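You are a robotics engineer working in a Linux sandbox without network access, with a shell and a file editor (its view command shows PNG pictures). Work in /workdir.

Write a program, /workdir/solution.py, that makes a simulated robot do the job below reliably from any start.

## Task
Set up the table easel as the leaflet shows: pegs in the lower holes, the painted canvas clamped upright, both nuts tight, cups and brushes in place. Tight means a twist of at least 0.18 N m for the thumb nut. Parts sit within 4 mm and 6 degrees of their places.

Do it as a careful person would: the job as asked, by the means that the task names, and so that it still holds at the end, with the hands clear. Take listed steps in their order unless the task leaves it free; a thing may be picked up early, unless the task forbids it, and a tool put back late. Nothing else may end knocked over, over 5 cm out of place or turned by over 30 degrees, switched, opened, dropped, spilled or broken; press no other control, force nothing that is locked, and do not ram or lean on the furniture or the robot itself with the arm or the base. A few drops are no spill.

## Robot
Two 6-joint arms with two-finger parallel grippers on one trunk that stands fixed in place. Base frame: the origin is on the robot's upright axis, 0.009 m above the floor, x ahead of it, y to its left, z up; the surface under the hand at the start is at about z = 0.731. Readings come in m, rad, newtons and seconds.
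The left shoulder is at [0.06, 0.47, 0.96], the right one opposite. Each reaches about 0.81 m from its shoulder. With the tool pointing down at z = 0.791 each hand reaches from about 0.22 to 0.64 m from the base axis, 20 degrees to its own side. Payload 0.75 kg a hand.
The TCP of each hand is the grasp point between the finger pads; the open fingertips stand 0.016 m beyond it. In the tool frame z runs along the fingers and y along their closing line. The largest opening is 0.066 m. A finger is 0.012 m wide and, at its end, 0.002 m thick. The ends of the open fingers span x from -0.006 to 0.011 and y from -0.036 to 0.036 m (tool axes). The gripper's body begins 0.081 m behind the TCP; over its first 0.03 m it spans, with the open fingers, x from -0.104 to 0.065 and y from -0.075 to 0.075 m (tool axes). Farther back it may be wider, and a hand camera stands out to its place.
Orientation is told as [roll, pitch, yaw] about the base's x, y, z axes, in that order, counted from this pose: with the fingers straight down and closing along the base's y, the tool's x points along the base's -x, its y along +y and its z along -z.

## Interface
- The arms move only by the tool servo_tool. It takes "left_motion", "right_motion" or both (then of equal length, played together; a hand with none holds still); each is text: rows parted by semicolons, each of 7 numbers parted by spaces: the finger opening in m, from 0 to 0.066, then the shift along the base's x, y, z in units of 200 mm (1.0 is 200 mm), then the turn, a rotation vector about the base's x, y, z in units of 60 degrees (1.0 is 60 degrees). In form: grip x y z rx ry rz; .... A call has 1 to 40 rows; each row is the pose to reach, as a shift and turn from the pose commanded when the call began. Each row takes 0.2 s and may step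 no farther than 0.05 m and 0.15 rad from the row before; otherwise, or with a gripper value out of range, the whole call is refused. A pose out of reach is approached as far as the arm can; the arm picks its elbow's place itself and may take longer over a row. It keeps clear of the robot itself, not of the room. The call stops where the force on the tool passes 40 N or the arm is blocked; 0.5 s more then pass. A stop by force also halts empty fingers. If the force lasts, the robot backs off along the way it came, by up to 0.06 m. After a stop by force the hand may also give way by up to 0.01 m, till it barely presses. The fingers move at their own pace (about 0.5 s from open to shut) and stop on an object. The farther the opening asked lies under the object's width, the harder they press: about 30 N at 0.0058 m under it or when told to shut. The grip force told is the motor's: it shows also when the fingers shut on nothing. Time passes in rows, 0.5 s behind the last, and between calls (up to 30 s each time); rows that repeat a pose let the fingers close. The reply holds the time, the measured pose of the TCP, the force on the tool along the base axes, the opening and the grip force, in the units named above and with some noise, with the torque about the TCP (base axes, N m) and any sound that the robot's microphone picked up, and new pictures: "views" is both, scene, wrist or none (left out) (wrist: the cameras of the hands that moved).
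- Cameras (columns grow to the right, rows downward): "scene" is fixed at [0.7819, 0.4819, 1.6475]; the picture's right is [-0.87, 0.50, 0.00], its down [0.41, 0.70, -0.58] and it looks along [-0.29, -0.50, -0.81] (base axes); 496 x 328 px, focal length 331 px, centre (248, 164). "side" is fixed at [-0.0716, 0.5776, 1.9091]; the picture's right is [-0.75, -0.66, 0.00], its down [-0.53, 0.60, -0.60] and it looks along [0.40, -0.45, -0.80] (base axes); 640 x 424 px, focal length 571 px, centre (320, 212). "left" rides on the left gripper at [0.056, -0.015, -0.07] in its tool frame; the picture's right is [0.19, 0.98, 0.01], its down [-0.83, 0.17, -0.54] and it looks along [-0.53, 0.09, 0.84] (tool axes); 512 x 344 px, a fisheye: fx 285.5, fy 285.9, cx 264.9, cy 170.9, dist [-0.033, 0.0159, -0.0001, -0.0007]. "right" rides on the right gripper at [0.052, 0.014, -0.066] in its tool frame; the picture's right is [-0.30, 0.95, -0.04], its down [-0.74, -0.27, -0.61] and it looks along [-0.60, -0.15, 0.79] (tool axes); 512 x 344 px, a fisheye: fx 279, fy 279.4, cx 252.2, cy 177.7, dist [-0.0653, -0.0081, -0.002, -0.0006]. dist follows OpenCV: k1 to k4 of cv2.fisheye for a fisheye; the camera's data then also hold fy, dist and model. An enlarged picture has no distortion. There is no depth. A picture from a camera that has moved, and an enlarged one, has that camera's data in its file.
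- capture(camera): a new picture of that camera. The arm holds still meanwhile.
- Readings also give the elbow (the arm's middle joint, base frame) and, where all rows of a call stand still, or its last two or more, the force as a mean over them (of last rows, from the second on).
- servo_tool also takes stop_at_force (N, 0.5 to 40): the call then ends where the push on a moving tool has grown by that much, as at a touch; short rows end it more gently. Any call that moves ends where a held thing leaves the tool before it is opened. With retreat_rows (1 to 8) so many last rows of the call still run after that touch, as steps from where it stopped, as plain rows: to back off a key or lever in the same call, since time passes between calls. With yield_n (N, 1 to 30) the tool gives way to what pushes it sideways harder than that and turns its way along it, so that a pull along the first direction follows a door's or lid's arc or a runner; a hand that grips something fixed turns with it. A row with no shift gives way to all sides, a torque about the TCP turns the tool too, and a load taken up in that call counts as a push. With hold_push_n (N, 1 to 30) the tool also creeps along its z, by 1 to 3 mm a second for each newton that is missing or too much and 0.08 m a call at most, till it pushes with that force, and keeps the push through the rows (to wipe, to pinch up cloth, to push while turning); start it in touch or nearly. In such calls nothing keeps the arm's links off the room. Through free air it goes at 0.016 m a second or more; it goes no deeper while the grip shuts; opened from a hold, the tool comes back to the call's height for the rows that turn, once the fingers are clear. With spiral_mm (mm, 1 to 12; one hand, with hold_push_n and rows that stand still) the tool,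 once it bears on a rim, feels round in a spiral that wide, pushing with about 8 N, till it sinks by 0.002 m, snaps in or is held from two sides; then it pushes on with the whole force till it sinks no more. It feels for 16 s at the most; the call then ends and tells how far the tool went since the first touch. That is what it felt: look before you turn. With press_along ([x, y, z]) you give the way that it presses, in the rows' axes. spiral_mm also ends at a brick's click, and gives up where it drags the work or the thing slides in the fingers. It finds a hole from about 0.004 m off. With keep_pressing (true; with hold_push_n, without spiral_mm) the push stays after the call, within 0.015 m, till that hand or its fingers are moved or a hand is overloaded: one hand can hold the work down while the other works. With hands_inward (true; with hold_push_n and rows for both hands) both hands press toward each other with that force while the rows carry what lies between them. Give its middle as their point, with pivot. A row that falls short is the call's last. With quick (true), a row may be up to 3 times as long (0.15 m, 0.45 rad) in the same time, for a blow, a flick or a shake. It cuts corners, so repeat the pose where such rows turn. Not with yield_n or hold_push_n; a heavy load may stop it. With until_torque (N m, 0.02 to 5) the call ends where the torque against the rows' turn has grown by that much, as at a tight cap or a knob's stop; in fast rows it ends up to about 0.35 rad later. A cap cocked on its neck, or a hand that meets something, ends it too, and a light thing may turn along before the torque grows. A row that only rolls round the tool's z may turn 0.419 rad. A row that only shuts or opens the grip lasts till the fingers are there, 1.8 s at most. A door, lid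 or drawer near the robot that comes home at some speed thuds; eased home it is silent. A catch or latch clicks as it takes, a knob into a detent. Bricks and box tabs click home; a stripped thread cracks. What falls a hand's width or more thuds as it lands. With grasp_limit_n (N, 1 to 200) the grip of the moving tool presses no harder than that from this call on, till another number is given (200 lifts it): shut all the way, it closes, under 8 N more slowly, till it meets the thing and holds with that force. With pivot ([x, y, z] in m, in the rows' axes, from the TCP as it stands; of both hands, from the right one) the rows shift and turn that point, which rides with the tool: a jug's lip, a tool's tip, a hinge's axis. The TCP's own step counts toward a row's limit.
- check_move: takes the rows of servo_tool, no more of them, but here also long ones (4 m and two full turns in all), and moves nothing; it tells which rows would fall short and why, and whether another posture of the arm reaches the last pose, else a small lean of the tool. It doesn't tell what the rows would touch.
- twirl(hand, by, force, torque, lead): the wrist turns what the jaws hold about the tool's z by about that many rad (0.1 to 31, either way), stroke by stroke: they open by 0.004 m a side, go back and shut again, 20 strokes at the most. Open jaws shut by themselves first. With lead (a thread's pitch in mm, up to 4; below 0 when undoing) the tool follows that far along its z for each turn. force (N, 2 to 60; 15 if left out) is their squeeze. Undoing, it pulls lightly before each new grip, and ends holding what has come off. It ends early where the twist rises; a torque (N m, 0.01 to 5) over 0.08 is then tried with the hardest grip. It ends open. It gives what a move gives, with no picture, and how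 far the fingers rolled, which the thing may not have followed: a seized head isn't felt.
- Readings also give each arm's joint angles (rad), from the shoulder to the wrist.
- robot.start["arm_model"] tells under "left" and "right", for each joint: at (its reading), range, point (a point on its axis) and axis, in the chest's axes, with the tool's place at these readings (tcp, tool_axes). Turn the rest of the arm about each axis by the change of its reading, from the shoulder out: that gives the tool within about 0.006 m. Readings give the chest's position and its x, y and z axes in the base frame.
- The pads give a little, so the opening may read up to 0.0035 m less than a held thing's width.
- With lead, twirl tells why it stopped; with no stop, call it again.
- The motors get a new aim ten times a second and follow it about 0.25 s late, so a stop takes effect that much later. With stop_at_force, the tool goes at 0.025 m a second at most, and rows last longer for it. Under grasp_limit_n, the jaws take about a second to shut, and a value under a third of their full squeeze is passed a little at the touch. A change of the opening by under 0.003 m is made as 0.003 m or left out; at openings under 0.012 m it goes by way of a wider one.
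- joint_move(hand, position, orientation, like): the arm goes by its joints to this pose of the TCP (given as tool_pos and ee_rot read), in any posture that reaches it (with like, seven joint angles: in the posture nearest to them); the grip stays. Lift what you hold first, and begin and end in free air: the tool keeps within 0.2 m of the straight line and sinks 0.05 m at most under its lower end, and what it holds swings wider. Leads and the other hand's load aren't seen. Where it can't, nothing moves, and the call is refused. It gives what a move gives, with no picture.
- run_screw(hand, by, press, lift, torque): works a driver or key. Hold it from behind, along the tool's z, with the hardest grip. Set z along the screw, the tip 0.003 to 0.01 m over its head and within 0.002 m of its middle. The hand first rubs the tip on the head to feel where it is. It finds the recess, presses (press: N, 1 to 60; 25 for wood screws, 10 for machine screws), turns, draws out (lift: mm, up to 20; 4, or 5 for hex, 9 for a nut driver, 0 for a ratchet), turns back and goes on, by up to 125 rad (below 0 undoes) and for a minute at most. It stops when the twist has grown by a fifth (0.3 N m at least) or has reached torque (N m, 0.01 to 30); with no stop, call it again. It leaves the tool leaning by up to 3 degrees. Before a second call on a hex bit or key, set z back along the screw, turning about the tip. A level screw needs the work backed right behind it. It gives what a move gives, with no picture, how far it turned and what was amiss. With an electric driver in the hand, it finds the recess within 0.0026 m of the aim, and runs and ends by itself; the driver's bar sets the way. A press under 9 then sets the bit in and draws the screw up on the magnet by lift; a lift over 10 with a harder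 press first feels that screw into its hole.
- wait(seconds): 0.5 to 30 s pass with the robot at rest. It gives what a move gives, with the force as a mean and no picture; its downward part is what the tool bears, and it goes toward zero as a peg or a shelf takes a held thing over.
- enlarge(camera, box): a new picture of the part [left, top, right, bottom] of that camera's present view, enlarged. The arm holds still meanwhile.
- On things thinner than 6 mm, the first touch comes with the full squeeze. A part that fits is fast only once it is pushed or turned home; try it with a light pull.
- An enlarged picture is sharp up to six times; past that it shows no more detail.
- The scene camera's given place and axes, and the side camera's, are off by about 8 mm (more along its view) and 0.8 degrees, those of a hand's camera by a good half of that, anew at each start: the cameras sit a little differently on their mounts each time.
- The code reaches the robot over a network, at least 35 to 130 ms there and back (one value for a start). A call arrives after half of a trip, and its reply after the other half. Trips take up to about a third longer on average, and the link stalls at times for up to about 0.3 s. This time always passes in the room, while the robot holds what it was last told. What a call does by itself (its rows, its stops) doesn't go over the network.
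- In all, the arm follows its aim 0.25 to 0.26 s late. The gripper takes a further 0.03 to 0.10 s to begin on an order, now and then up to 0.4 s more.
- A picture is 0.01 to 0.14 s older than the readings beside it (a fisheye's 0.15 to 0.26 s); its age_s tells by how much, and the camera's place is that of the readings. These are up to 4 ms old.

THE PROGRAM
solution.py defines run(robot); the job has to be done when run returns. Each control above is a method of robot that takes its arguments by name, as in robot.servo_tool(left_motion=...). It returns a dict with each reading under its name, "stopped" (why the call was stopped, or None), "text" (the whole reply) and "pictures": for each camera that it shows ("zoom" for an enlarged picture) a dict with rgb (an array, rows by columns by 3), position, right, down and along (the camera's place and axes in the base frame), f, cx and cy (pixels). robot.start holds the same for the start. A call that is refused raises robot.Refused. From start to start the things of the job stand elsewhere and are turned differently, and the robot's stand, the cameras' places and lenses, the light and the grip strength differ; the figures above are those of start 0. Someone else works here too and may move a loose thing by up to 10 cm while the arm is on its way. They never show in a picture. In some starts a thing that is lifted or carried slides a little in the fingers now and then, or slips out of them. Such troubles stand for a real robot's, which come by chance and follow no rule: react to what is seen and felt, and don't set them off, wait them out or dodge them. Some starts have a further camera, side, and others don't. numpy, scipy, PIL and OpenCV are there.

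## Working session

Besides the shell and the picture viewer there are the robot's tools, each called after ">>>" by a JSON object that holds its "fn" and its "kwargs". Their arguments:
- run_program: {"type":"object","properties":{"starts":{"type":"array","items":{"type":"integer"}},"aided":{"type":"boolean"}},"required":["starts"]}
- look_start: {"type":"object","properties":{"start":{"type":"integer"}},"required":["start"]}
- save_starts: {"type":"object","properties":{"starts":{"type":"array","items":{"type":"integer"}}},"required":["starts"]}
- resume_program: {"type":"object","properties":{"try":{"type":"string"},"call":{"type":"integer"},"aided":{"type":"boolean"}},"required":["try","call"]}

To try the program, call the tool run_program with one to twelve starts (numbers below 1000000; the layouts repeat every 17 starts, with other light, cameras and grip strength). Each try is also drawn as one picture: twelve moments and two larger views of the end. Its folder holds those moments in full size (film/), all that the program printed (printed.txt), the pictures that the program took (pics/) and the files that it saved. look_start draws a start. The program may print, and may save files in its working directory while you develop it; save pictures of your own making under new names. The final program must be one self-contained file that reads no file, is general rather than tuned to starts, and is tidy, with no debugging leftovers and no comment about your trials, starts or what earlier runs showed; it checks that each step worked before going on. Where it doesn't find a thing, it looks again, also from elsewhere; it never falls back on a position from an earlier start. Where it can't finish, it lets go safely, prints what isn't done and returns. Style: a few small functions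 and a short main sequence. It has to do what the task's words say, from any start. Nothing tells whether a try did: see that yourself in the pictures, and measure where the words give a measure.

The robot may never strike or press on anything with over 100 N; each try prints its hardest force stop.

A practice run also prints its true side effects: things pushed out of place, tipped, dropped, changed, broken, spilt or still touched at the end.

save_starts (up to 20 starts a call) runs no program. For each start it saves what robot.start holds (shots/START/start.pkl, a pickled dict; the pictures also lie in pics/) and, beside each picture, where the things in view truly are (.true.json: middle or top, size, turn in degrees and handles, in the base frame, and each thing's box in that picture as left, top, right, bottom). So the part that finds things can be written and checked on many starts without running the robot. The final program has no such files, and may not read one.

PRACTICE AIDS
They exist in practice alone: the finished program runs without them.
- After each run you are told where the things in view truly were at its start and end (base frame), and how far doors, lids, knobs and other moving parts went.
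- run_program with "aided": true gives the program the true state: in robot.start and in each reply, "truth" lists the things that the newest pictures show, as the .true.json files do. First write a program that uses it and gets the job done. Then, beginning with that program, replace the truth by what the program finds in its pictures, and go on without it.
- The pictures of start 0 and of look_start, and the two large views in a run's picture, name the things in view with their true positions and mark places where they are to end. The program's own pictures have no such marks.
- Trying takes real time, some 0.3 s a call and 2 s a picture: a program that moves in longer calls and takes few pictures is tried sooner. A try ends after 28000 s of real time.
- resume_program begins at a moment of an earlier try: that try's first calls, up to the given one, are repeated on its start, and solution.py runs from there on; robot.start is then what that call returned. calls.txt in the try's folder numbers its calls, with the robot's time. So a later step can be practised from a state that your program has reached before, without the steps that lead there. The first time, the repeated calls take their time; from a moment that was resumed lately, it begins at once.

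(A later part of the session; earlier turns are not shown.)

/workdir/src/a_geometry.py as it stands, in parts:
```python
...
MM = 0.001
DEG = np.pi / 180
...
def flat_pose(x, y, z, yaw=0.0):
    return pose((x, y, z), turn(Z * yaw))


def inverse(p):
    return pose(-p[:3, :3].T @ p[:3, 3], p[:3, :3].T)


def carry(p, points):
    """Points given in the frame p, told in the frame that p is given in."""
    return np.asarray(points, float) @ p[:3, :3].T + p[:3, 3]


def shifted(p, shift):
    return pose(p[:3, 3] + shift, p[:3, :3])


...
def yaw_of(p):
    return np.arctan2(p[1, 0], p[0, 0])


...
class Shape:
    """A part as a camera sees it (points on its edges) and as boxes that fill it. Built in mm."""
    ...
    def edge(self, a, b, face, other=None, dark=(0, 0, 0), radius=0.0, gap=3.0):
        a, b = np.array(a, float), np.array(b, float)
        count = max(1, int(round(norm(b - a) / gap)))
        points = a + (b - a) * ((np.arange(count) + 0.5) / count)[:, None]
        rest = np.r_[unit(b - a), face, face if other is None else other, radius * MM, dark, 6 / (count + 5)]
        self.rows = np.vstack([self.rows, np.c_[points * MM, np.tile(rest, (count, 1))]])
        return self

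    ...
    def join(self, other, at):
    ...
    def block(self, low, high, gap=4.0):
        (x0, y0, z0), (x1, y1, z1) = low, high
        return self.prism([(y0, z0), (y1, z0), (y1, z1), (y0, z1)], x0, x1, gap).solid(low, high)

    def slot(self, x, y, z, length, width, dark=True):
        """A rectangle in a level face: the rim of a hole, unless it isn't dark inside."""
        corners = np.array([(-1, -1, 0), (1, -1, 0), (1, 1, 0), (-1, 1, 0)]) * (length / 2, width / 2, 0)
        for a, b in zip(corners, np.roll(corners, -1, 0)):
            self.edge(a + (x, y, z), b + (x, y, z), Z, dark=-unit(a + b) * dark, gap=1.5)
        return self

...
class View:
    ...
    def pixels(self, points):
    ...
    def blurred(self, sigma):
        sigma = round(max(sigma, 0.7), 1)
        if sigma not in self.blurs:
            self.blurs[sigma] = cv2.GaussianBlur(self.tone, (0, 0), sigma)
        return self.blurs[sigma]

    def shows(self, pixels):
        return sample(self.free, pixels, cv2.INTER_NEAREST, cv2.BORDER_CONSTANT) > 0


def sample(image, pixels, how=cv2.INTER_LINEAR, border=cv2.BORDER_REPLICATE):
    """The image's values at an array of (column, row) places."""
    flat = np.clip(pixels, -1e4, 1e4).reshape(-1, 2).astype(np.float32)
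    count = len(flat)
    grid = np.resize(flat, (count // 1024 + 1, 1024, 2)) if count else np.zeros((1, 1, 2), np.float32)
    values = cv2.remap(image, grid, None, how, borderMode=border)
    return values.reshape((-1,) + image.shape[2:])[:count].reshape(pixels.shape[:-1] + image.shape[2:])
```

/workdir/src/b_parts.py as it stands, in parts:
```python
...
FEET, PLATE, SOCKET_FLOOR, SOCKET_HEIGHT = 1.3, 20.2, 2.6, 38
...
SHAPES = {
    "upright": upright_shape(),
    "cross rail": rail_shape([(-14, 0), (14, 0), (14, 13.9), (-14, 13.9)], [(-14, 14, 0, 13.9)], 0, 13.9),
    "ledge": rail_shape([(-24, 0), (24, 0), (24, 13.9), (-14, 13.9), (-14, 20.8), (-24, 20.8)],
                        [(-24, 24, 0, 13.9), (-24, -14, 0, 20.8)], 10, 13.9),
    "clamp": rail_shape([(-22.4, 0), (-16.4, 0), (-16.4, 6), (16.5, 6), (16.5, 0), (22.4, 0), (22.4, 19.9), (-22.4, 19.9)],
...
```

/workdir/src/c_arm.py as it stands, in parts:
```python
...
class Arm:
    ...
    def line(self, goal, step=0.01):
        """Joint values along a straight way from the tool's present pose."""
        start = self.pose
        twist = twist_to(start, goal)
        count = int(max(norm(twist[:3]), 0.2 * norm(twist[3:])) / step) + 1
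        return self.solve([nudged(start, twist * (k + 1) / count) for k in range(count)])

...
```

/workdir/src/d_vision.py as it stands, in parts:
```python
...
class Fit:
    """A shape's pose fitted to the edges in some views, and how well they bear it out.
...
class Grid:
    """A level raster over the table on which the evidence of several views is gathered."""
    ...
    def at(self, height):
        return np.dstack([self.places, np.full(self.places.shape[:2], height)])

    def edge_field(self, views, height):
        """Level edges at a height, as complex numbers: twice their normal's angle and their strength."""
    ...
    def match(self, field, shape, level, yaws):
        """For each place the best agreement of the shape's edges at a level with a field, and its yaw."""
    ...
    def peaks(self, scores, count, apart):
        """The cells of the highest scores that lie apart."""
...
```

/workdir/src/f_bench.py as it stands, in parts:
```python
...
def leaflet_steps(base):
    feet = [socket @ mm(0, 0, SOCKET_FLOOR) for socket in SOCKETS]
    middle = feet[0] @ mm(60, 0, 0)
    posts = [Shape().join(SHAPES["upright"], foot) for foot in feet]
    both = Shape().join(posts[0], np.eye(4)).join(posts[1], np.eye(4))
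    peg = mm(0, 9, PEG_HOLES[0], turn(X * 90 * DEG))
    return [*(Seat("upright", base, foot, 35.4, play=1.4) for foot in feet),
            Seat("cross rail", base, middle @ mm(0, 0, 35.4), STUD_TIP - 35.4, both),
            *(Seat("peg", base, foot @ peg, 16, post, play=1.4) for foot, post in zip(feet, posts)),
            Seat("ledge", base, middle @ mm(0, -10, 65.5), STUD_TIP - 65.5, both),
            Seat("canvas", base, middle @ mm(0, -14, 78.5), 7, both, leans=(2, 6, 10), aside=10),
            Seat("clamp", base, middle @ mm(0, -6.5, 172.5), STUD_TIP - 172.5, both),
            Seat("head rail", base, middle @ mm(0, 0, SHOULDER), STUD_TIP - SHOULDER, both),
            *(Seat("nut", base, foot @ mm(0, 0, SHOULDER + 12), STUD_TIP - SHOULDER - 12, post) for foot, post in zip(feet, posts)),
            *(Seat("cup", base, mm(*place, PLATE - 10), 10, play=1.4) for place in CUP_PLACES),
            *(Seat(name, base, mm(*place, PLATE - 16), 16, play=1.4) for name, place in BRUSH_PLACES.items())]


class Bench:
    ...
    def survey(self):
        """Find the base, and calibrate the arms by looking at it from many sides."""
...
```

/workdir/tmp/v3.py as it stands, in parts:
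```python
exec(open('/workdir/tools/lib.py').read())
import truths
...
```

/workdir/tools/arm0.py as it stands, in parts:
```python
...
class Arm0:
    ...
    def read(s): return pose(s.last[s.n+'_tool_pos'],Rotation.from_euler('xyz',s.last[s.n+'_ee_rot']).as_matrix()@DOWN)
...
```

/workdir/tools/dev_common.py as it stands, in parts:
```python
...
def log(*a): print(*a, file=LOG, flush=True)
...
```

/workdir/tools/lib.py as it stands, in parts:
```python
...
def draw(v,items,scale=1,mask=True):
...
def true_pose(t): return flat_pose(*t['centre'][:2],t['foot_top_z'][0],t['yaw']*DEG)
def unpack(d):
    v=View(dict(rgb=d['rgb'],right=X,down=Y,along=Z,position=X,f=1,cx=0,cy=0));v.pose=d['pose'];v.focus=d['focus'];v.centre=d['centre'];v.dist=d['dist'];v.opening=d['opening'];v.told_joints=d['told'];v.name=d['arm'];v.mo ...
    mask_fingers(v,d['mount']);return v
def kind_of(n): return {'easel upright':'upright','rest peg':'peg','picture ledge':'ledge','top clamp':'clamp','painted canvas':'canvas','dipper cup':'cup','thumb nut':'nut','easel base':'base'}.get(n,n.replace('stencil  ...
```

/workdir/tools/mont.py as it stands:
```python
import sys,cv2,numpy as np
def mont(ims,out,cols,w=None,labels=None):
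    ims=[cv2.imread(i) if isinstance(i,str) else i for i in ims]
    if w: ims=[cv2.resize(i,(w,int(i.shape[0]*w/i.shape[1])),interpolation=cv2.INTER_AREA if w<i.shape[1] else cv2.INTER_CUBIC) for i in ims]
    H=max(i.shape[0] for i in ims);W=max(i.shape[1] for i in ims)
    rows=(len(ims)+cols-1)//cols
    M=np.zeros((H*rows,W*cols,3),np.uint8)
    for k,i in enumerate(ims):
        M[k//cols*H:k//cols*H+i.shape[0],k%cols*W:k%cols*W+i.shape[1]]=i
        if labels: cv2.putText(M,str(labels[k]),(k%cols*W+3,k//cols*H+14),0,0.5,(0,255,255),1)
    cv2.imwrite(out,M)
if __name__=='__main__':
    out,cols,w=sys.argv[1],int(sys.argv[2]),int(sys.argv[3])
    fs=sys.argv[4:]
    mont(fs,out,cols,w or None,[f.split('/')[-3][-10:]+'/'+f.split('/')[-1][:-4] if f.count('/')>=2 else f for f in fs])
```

View /workdir/tmp/m.png

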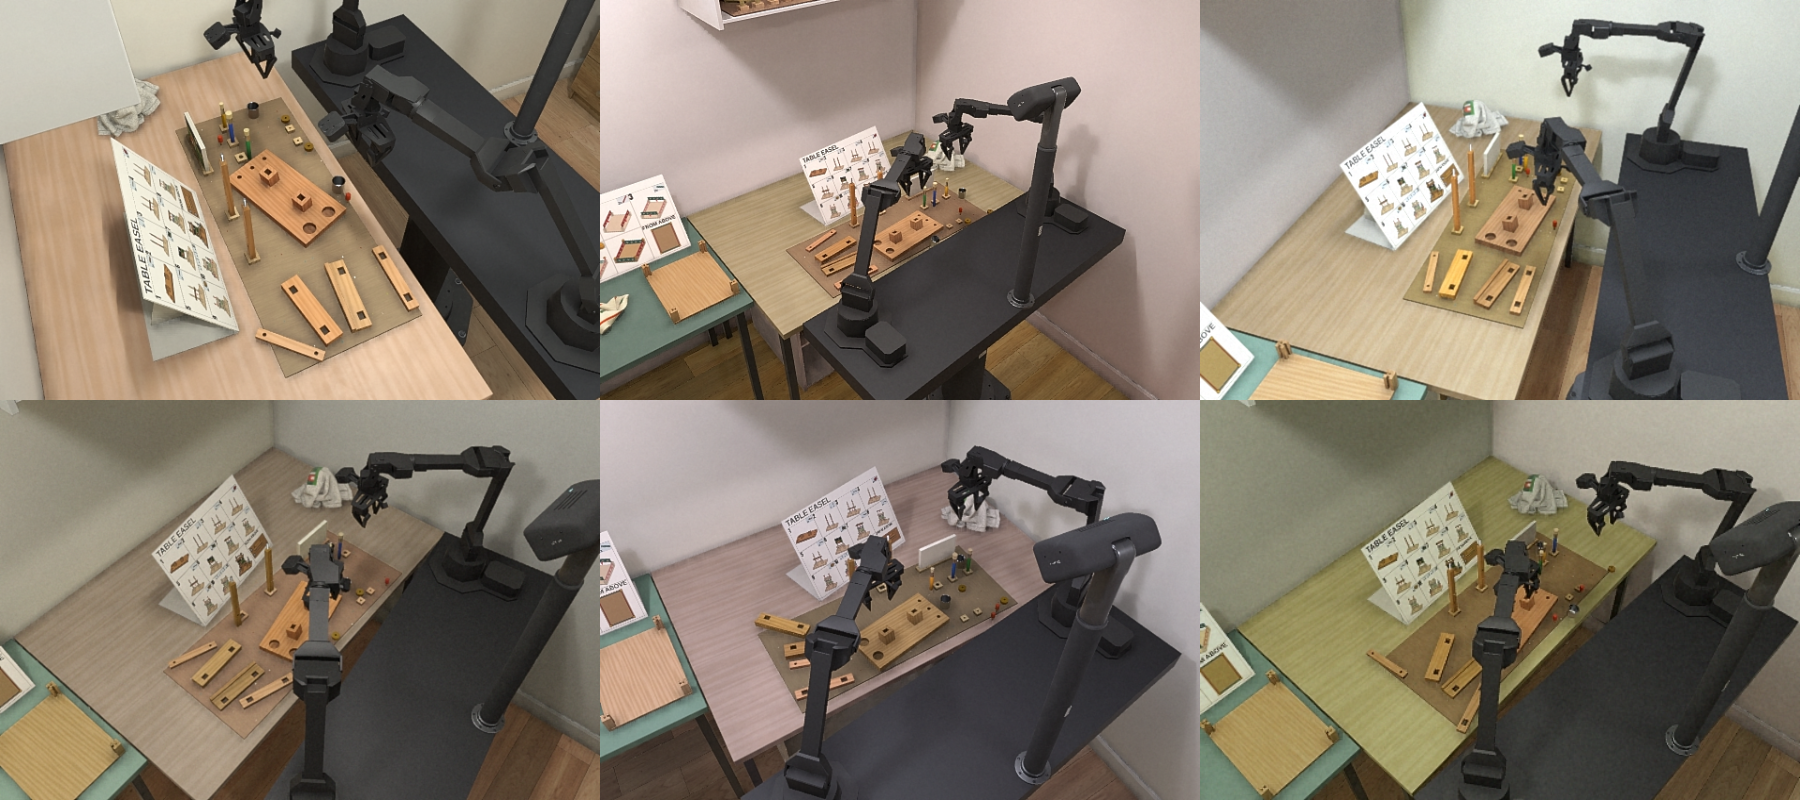

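```bash
cd /workdir && cat > tmp/v4.py <<'E'
exec(open('/workdir/tools/lib.py').read())
out=[]
for d in ('036_start21','036_start25','036_start28','036_start24','036_start29','036_start32'):
    S=pickle.load(open(f'runs/{d}/survey.pkl','rb')); V=[unpack(v) for v in S['views']]; W=[unpack(v[0]) for v in S['sight']]; fl=S['base'][2,3]-FEET*MM
    g=Grid((.1,-.8),(.9,.7),.004); f=g.edge_field(V+W,fl)
    M=Shape().block((-170,-400,-6),(170,400,0),8); sc,yw=g.match(f,M,0,np.arange(-12,12,.4)*DEG); c=g.peaks(sc,1,0)[0]; T=flat_pose(*g.places[c],fl,yw[c])
    fit=Fit(V,M,T,[.005,.005,1e-5,1e-5,1e-5,.02]); T=fit.pose; r=[]
    for a,b in (((-170,-400,0),(-170,400,0)),((170,-400,0),(170,400,0)),((-170,-400,0),(170,-400,0)),((-170,400,0),(170,400,0))):
        ff=Fit(V,Shape().edge(a,b,Z),T,[.01,.01,1e-5,1e-5,1e-5,.002],reach=8*MM); r.append((ff.values[:2]/MM,round(ff.support,2)))
    print(d,round(sc[c],2),T[:2,3]/MM,yaw_of(T)/DEG,round(fit.support,2),r, 'base',carry(inverse(T),S['base'][:3,3])/MM)
    if len(out)<3:
        g=Grid((-.25,-.8),(.5,.5),.002); P=carry(T,g.at(-.006)); acc=[]
        for v in V+W:
            p=v.pixels(P); im=sample(v.tone,p); im[~v.shows(p)]=np.nan; acc.append(im)
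        im=np.nan_to_num(np.nanmedian(acc,0)).astype(np.uint8)[::-1,::-1,::-1].copy()
        for x in np.arange(-.2,.5,.1): r=int((.5-x)/.002); cv2.line(im,(0,r),(999,r),(0,255,255)); cv2.putText(im,f'{x:.1f}',(0,r),0,.4,(0,255,255))
        for y in np.arange(-.7,.5,.1): c_=int((.5-y)/.002); cv2.line(im,(c_,0),(c_,999),(0,255,255)); cv2.putText(im,f'{y:.1f}',(c_,12),0,.4,(0,255,255))
        out.append(im)
cv2.imwrite('tmp/m.png',np.hstack(out))
E
python tmp/v4.py 2>&1 | grep -v -i warn
```

```text
  im=np.nan_to_num(np.nanmedian(acc,0)).astype(np.uint8)[::-1,::-1,::-1].copy()
036_start21 0.58 [462.06  54.07] 5.913738887338523 0.58 [(array([-0.01,  0.  ]), np.float64(0.74)), (array([0.12, 0.01]), np.float64(0.64)), (array([0.  , 0.21]), np.float64(0.73)), (array([0.  , 0.97]), np.float64(0.49))] base [-47.77  18.86   1.3 ]
036_start25 0.59 [ 445.81 -124.41] -2.7151631687199305 0.7 [(array([-0.6,  0. ]), np.float64(0.54)), (array([1.31, 0.  ]), np.float64(0.57)), (array([0.01, 0.28]), np.float64(0.73)), (array([0.01, 0.61]), np.float64(0.83))] base [-20.95 -33.64   1.3 ]
036_start28 0.63 [462.2  -68.12] -6.2561734381475445 0.75 [(array([0.1, 0. ]), np.float64(0.89)), (array([-0.19, -0.01]), np.float64(0.57)), (array([-0.  ,  0.14]), np.float64(0.76)), (array([-0.  , -0.16]), np.float64(0.8))] base [-69.2    5.69   1.3 ]
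036_start24 0.67 [445.49   7.7 ] -2.1306270046136855 0.73 [(array([-0.43,  0.  ]), np.float64(0.66)), (array([-0.28, -0.  ]), np.float64(0.74)), (array([ 0., -0.]), np.float64(0.85)), (array([-0.  ,  0.03]), np.float64(0.61))] base [-69.15 -19.06   1.3 ]
036_start29 0.5 [496.77 -48.74] -0.38529652805112025 0.57 [(array([ 0.13, -0.  ]), np.float64(0.65)), (array([-0.34,  0.  ]), np.float64(0.57)), (array([ 0.  , -0.18]), np.float64(0.71)), (array([ 0.  , -0.08]), np.float64(0.45))] base [-99.58   3.97   1.3 ]
036_start32 0.67 [485.29 -15.61] 4.913160011592163 0.69 [(array([ 0.06, -0.  ]), np.float64(0.74)), (array([-0.45,  0.  ]), np.float64(0.68)), (array([-0.  , -0.29]), np.float64(0.69)), (array([ 0.  , -0.51]), np.float64(0.45))] base [-57.69 -10.4    1.3 ]
```

View /workdir/tmp/m.png

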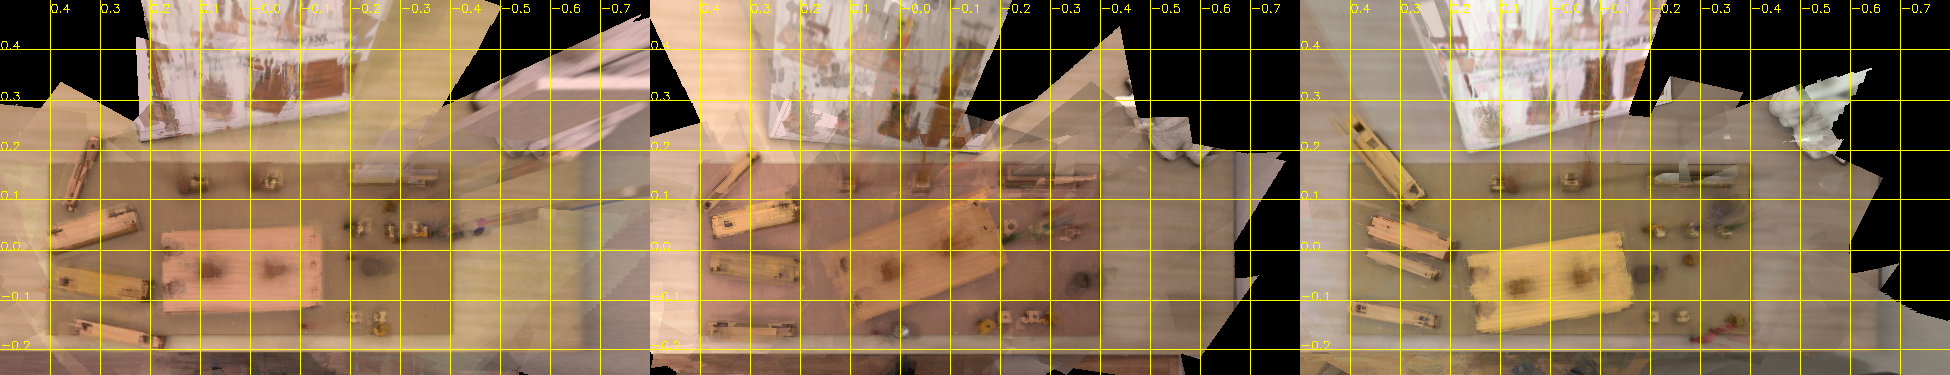

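```bash
cd /workdir && cat > tmp/v5.py <<'E'
exec(open('/workdir/tools/lib.py').read())
ALL=[]
for d in ('036_start21','036_start25','036_start28','036_start24','036_start29','036_start32'):
    S=pickle.load(open(f'runs/{d}/survey.pkl','rb')); V=[unpack(v) for v in S['views']]; fl=S['base'][2,3]-FEET*MM
    g=Grid((.1,-.8),(.9,.7),.004); f=g.edge_field(V,fl)
    M=Shape().block((-170,-400,-6),(170,400,0),8); sc,yw=g.match(f,M,0,np.arange(-12,12,.4)*DEG); c=g.peaks(sc,1,0)[0]; T=flat_pose(*g.places[c],fl,yw[c])
    T=Fit(V,M,T,[.005,.005,1e-5,1e-5,1e-5,.02]).pose
    for v in V: v.pose=inverse(T)@v.pose; v.blurs={}
    ALL+=V
    print(d,[(t['name'][-7:],(carry(inverse(T),t['centre'])[:2]/MM).round()) for t in S['truth'] if 'canvas' in t['name'] or 'upr' in t['name']])
for name,(x,y) in dict(u1=(135,105),u2=(135,-35),b1=(42,-215),b2=(42,-280),b3=(42,-342),p1=(-133,-208),p2=(-133,-262)).items():
    g=Grid(np.array((x-30,y-30))*MM,np.array((x+30,y+30))*MM,.0005); V=[v for v in ALL if v.shows(v.pixels(np.array([[x,y,10]])*MM))[0]]; best=[]
    for h in range(6,20,2):
        f=g.edge_field(V,h*MM)
        for a in range(18,36,1):
          for b in ((a,) if name[0]!='u' else (a,a+2,a+4)):
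            sc,_=g.match(f,Shape().slot(0,0,0,a,b),0,[0]); c=g.peaks(sc,1,0)[0]; best.append((round(float(sc[c]),2),h,a,b,(g.places[c]/MM).round(1).tolist()))
    print(name,sorted(best)[-2:])
    for v in V: v.blurs={}
# canvas stand
ims=[]
for v in ALL:
    P=np.array([[x,y,z] for x in (115,170) for y in (-370,-185) for z in (0,20)])*MM; p=v.pixels(P)
    if v.shows(p).sum()>=7 and len(ims)<6: ims.append(draw(v,[(Shape().block((125,-360,0),(160,-195,12),4),np.eye(4))],1,False))
cv2.imwrite('tmp/m.png',np.vstack([np.hstack(ims[:3]),np.hstack(ims[3:])]))
pickle.dump([dict(rgb=v.rgb,pose=v.pose,focus=v.focus,centre=v.centre,dist=v.dist,opening=v.opening,told=0,arm=v.name,mount=v.mount,told_mount=0) for v in ALL],open('tmp/matviews.pkl','wb'))
E
python tmp/v5.py 2>&1 | grep -v -i warn
```

```text
036_start21 [('upright', array([116., 124.])), ('upright', array([123., -15.])), (' canvas', array([ 137., -280.]))]
036_start25 [('upright', array([126.,  98.])), ('upright', array([125., -42.])), (' canvas', array([ 135., -276.]))]
036_start28 [('upright', array([112.,  69.])), ('upright', array([122., -74.])), (' canvas', array([ 129., -279.]))]
036_start24 [('upright', array([123., 100.])), ('upright', array([123., -40.])), (' canvas', array([ 133., -275.]))]
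036_start29 [('upright', array([120.,  97.])), ('upright', array([ 97., -61.])), (' canvas', array([ 127., -278.]))]
036_start32 [('upright', array([124., 105.])), ('upright', array([125., -34.])), (' canvas', array([ 136., -270.]))]
u1 [(0.6, 12, 30, 34, [125.0, 100.0]), (0.61, 10, 30, 34, [125.0, 100.0])]
u2 [(0.53, 10, 30, 34, [125.0, -40.0]), (0.53, 12, 30, 34, [125.0, -40.5])]
b1 [(0.66, 12, 27, 27, [34.5, -210.5]), (0.69, 12, 28, 28, [34.5, -210.5])]
b2 [(0.64, 12, 27, 27, [34.5, -275.5]), (0.67, 12, 28, 28, [34.5, -275.5])]
b3 [(0.64, 12, 29, 29, [34.5, -340.5]), (0.68, 12, 28, 28, [34.5, -340.5])]
p1 [(0.83, 12, 23, 23, [-135.5, -200.5]), (0.85, 12, 22, 22, [-135.5, -200.5])]
p2 [(0.76, 12, 21, 21, [-135.5, -255.5]), (0.8, 12, 22, 22, [-135.5, -255.5])]
Traceback (most recent call last):
  File "/workdir/tmp/v5.py", line 25, in <module>
    cv2.imwrite('tmp/m.png',np.vstack([np.hstack(ims[:3]),np.hstack(ims[3:])]))
                            ~~~~~~~~~^^^^^^^^^^^^^^^^^^^^^^^^^^^^^^^^^^^^^^^^^
ValueError: all the input array dimensions except for the concatenation axis must match exactly, but along dimension 1, the array at index 0 has size 1536 and the array at index 1 has size 512
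```

View /workdir/tmp/m.png

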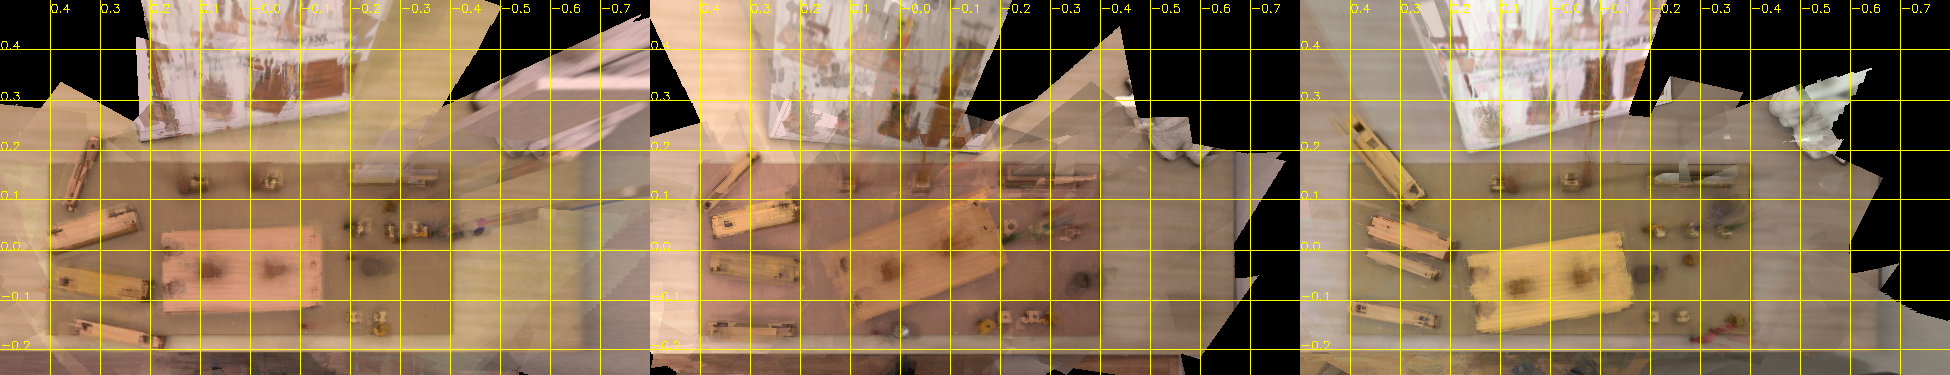

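```bash
cd /workdir && python - <<'E'
s=open('tmp/v5.py').read()
i=s.index('for name,(x,y)'); j=s.index('# canvas')
s=s[:i]+'''g=Grid((.08,-.39),(.2,-.16),.001); V=[v for v in ALL if v.shows(v.pixels(np.array([[135,-275,10]])*MM))[0]]; best=[]
for h in range(6,30,2):
    f=g.edge_field(V,h*MM)
    for a in range(10,50,2):
        for b in range(146,190,4):
            sc,_=g.match(f,Shape().slot(0,0,0,a,b),0,[0]); c=g.peaks(sc,1,0)[0]; best.append((round(float(sc[c]),2),h,a,b,(g.places[c]/MM).round(1).tolist()))
print(sorted(best)[-6:])
'''+s[j:].replace('np.vstack([np.hstack(ims[:3]),np.hstack(ims[3:])])','np.hstack(ims[:3])').replace("(125,-360,0),(160,-195,12)","(121,-358,0),(149,-192,12)")
s=s.replace("    print(d,[","    (d,[")
open('tmp/v6.py','w').write(s)
E
python tmp/v6.py
```

```text
[(0.63, 10, 10, 154, [126.0, -270.0]), (0.63, 10, 10, 162, [126.0, -278.0]), (0.63, 12, 10, 158, [125.0, -279.0]), (0.63, 12, 10, 166, [125.0, -276.0]), (0.64, 10, 10, 158, [126.0, -279.0]), (0.64, 10, 10, 166, [126.0, -275.0])]
```

View /workdir/tmp/m.png

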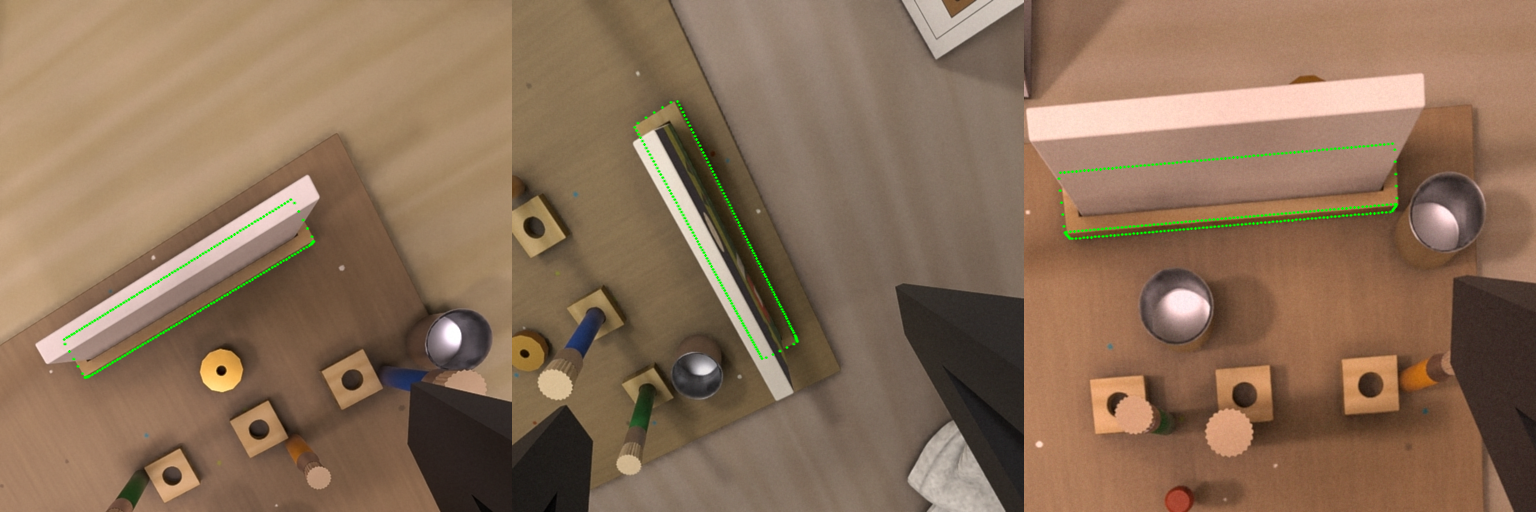

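```bash
cd /workdir && cat > tmp/v7.py <<'E'
exec(open('/workdir/tools/lib.py').read())
R={}
def chroma(t): l=np.log(t+12); return np.stack([l[...,0]-l[...,1],l[...,1]-l[...,2],l.mean(-1)],-1)
ringp=lambda r,z:[(r*np.cos(a),r*np.sin(a),z) for a in np.arange(6)*1.047]
SP={'peg':[(0,0,z) for z in (20,26,32)],'nut':ringp(8,14),'cup':ringp(9,38),'canvas':[(x,0,100) for x in (-60,-30,0,30,60)],'upright':[(0,0,z) for z in (30,80,130,180)],'cross rail':[(x,0,14) for x in (-30,0,30)]}
for n in ('yellow','green','blue'): SP[n+' brush']=[(0,0,z) for z in (20,35,50,60)]
for d in ('036_start21','036_start25','036_start28','036_start24','036_start29','036_start32'):
    S=pickle.load(open(f'runs/{d}/survey.pkl','rb')); V=[unpack(v) for v in S['views']]; fl=S['base'][2,3]-FEET*MM
    g=Grid((.1,-.8),(.9,.7),.004); f=g.edge_field(V,fl)
    M=Shape().block((-170,-400,-6),(170,400,0),8); sc,yw=g.match(f,M,0,np.arange(-12,12,.4)*DEG); c=g.peaks(sc,1,0)[0]; T=flat_pose(*g.places[c],fl,yw[c])
    P=carry(T,Grid((-.16,-.39),(.16,.39),.01).at(0).reshape(-1,3))
    refs=[]
    for v in V:
        p=v.pixels(P); p=p[v.shows(p)]; v.ref=np.median(chroma(sample(v.tone,p)),0); refs.append(v.ref)
    print(d,'mat',np.percentile(refs,[10,50,90],0).T.ravel())
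    tr=S['truth']; W=shifted(S['base'],-Z*FEET*MM)@inverse(true_pose(tr[0])); sup=[]
    for t in tr[1:]:
        k=kind_of(t['name']); at=W@true_pose(t); vs=[v for v in V if v.shows(v.pixels(carry(W,[t['centre']])))[0]]
        fit=Fit(vs,SHAPES[k],at,[.005,.005,.002,.03,.03,.05],reach=8*MM); sup.append(f'{k[:4]} {fit.support:.2f}/{len(vs)}')
        if k in SP:
            for v in vs:
                p=v.pixels(carry(fit.pose,np.array(SP[k])*MM)); p=p[v.shows(p)]
                if len(p): R.setdefault(k,[]).extend(chroma(sample(v.blurred(1),p))-v.ref)
    print('   ',' '.join(sup))
for k,v in R.items(): print(k.ljust(13),np.percentile(v,[10,30,50,70,90],0).T.ravel())
E
python tmp/v7.py
```

```text
036_start21 mat [0.24 0.28 0.34 0.21 0.23 0.25 4.7  4.78 4.87]
    upri 0.82/2 peg 0.90/3 upri 0.85/1 peg 0.87/3 cros 0.83/3 ledg 0.89/4 clam 0.93/4 head 0.77/2 canv 0.80/2 cup 0.69/3 cup 0.60/4 blue 0.82/3 gree 0.80/5 yell 0.84/2 nut 0.80/3
036_start25 mat [0.3  0.32 0.34 0.14 0.16 0.28 4.54 4.71 4.94]
    upri 0.77/3 peg 0.66/4 upri 0.90/1 peg 0.75/3 cros 0.90/4 ledg 0.86/5 clam 0.86/4 head 0.79/3 canv 0.71/2 cup 0.60/4 cup 0.57/4 blue 0.64/4 gree 0.83/3 yell 0.71/3 nut 0.72/2
036_start28 mat [0.17 0.18 0.21 0.28 0.31 0.35 4.65 4.78 4.95]
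    upri 0.93/1 peg 0.86/1 upri 0.84/2 peg 0.81/1 cros 0.96/4 ledg 0.87/3 clam 0.83/6 head 0.78/5 canv 0.77/1 cup 0.60/2 cup 0.54/4 blue 0.70/3 gree 0.75/5 yell 0.87/3 nut 0.77/4
036_start24 mat [0.24 0.25 0.29 0.27 0.29 0.43 4.84 4.92 5.02]
    upri 0.78/1 peg 0.67/2 upri 0.77/3 peg 0.71/4 cros 0.91/4 ledg 0.90/5 clam 0.92/7 head 0.86/4 canv 0.64/4 cup 0.38/2 cup 0.77/3 blue 0.93/4 gree 0.78/4 yell 0.76/2 nut 0.69/3
036_start29 mat [0.25 0.32 0.35 0.26 0.28 0.33 4.73 4.8  4.96]Traceback (most recent call last):
  File "/workdir/tmp/v7.py", line 19, in <module>
    fit=Fit(vs,SHAPES[k],at,[.005,.005,.002,.03,.03,.05],reach=8*MM); sup.append(f'{k[:4]} {fit.support:.2f}/{len(vs)}')
  File "/workdir/src/d_vision.py", line 76, in __init__
    miss, slope, weight, close = map(np.concatenate, zip(*parts))
    ^^^^^^^^^^^^^^^^^^^^^^^^^^
ValueError: not enough values to unpack (expected 4, got 0)
```

```bash
cd /workdir && sed -i 's/^        fit=Fit(vs,SHAPES\[k\]/        if not vs: sup.append(k+" UNSEEN"); continue\n        fit=Fit(vs,SHAPES[k]/' tmp/v7.py && python tmp/v7.py | tail -12
```

```text
    upright UNSEEN peg 0.81/4 upri 0.88/1 peg 0.83/3 cros 0.86/4 ledg 0.86/5 clam 0.87/4 head 0.63/3 canv 0.75/2 cup 0.57/4 cup 0.68/2 blue 0.86/4 gree 0.75/3 yell 0.87/3 nut 0.45/3
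036_start32 mat [0.19 0.21 0.23 0.12 0.15 0.26 4.78 4.87 4.98]
    upri 0.76/2 peg 0.88/2 upri 0.82/1 peg 0.84/2 cros 0.89/3 ledg 0.82/4 clam 0.84/6 head 0.79/2 canv 0.73/2 cup 0.41/2 cup 0.57/1 blue 0.69/1 gree 0.82/4 yell 0.76/2 nut 0.61/3
upright       [ 0.13  0.15  0.17  0.2   0.22  0.04  0.13  0.23  0.31  0.5  -0.64 -0.57 -0.47 -0.28 -0.14]
peg           [ 0.43  0.56  0.63  0.71  0.82 -0.29 -0.17 -0.06 -0.    0.1  -0.85 -0.53 -0.3  -0.18 -0.03]
cross rail    [ 0.01  0.03  0.05  0.07  0.09 -0.05 -0.01  0.01  0.1   0.2   0.03  0.06  0.18  0.24  0.3 ]
canvas        [-0.19 -0.15 -0.13 -0.12 -0.11 -0.21 -0.2  -0.19 -0.18 -0.07  0.38  0.46  0.6   0.7   0.74]
cup           [-0.24 -0.19 -0.16 -0.15 -0.12 -0.33 -0.29 -0.26 -0.23 -0.14 -0.87 -0.54 -0.34 -0.02  0.63]
blue brush    [-0.59 -0.48 -0.42 -0.33 -0.1  -0.81 -0.69 -0.62 -0.54 -0.1  -0.94 -0.83 -0.67 -0.54  0.12]
green brush   [-0.81 -0.68 -0.62 -0.44 -0.   -0.04  0.21  0.3   0.37  0.45 -1.07 -0.95 -0.84 -0.62 -0.28]
yellow brush  [-0.    0.05  0.15  0.18  0.24 -0.04  0.07  0.61  0.71  0.86 -0.6  -0.47 -0.39 -0.28 -0.16]
nut           [-0.01  0.07  0.1   0.11  0.13  0.32  0.46  0.5   0.61  1.01 -0.68 -0.4  -0.31 -0.08  0.43]
```

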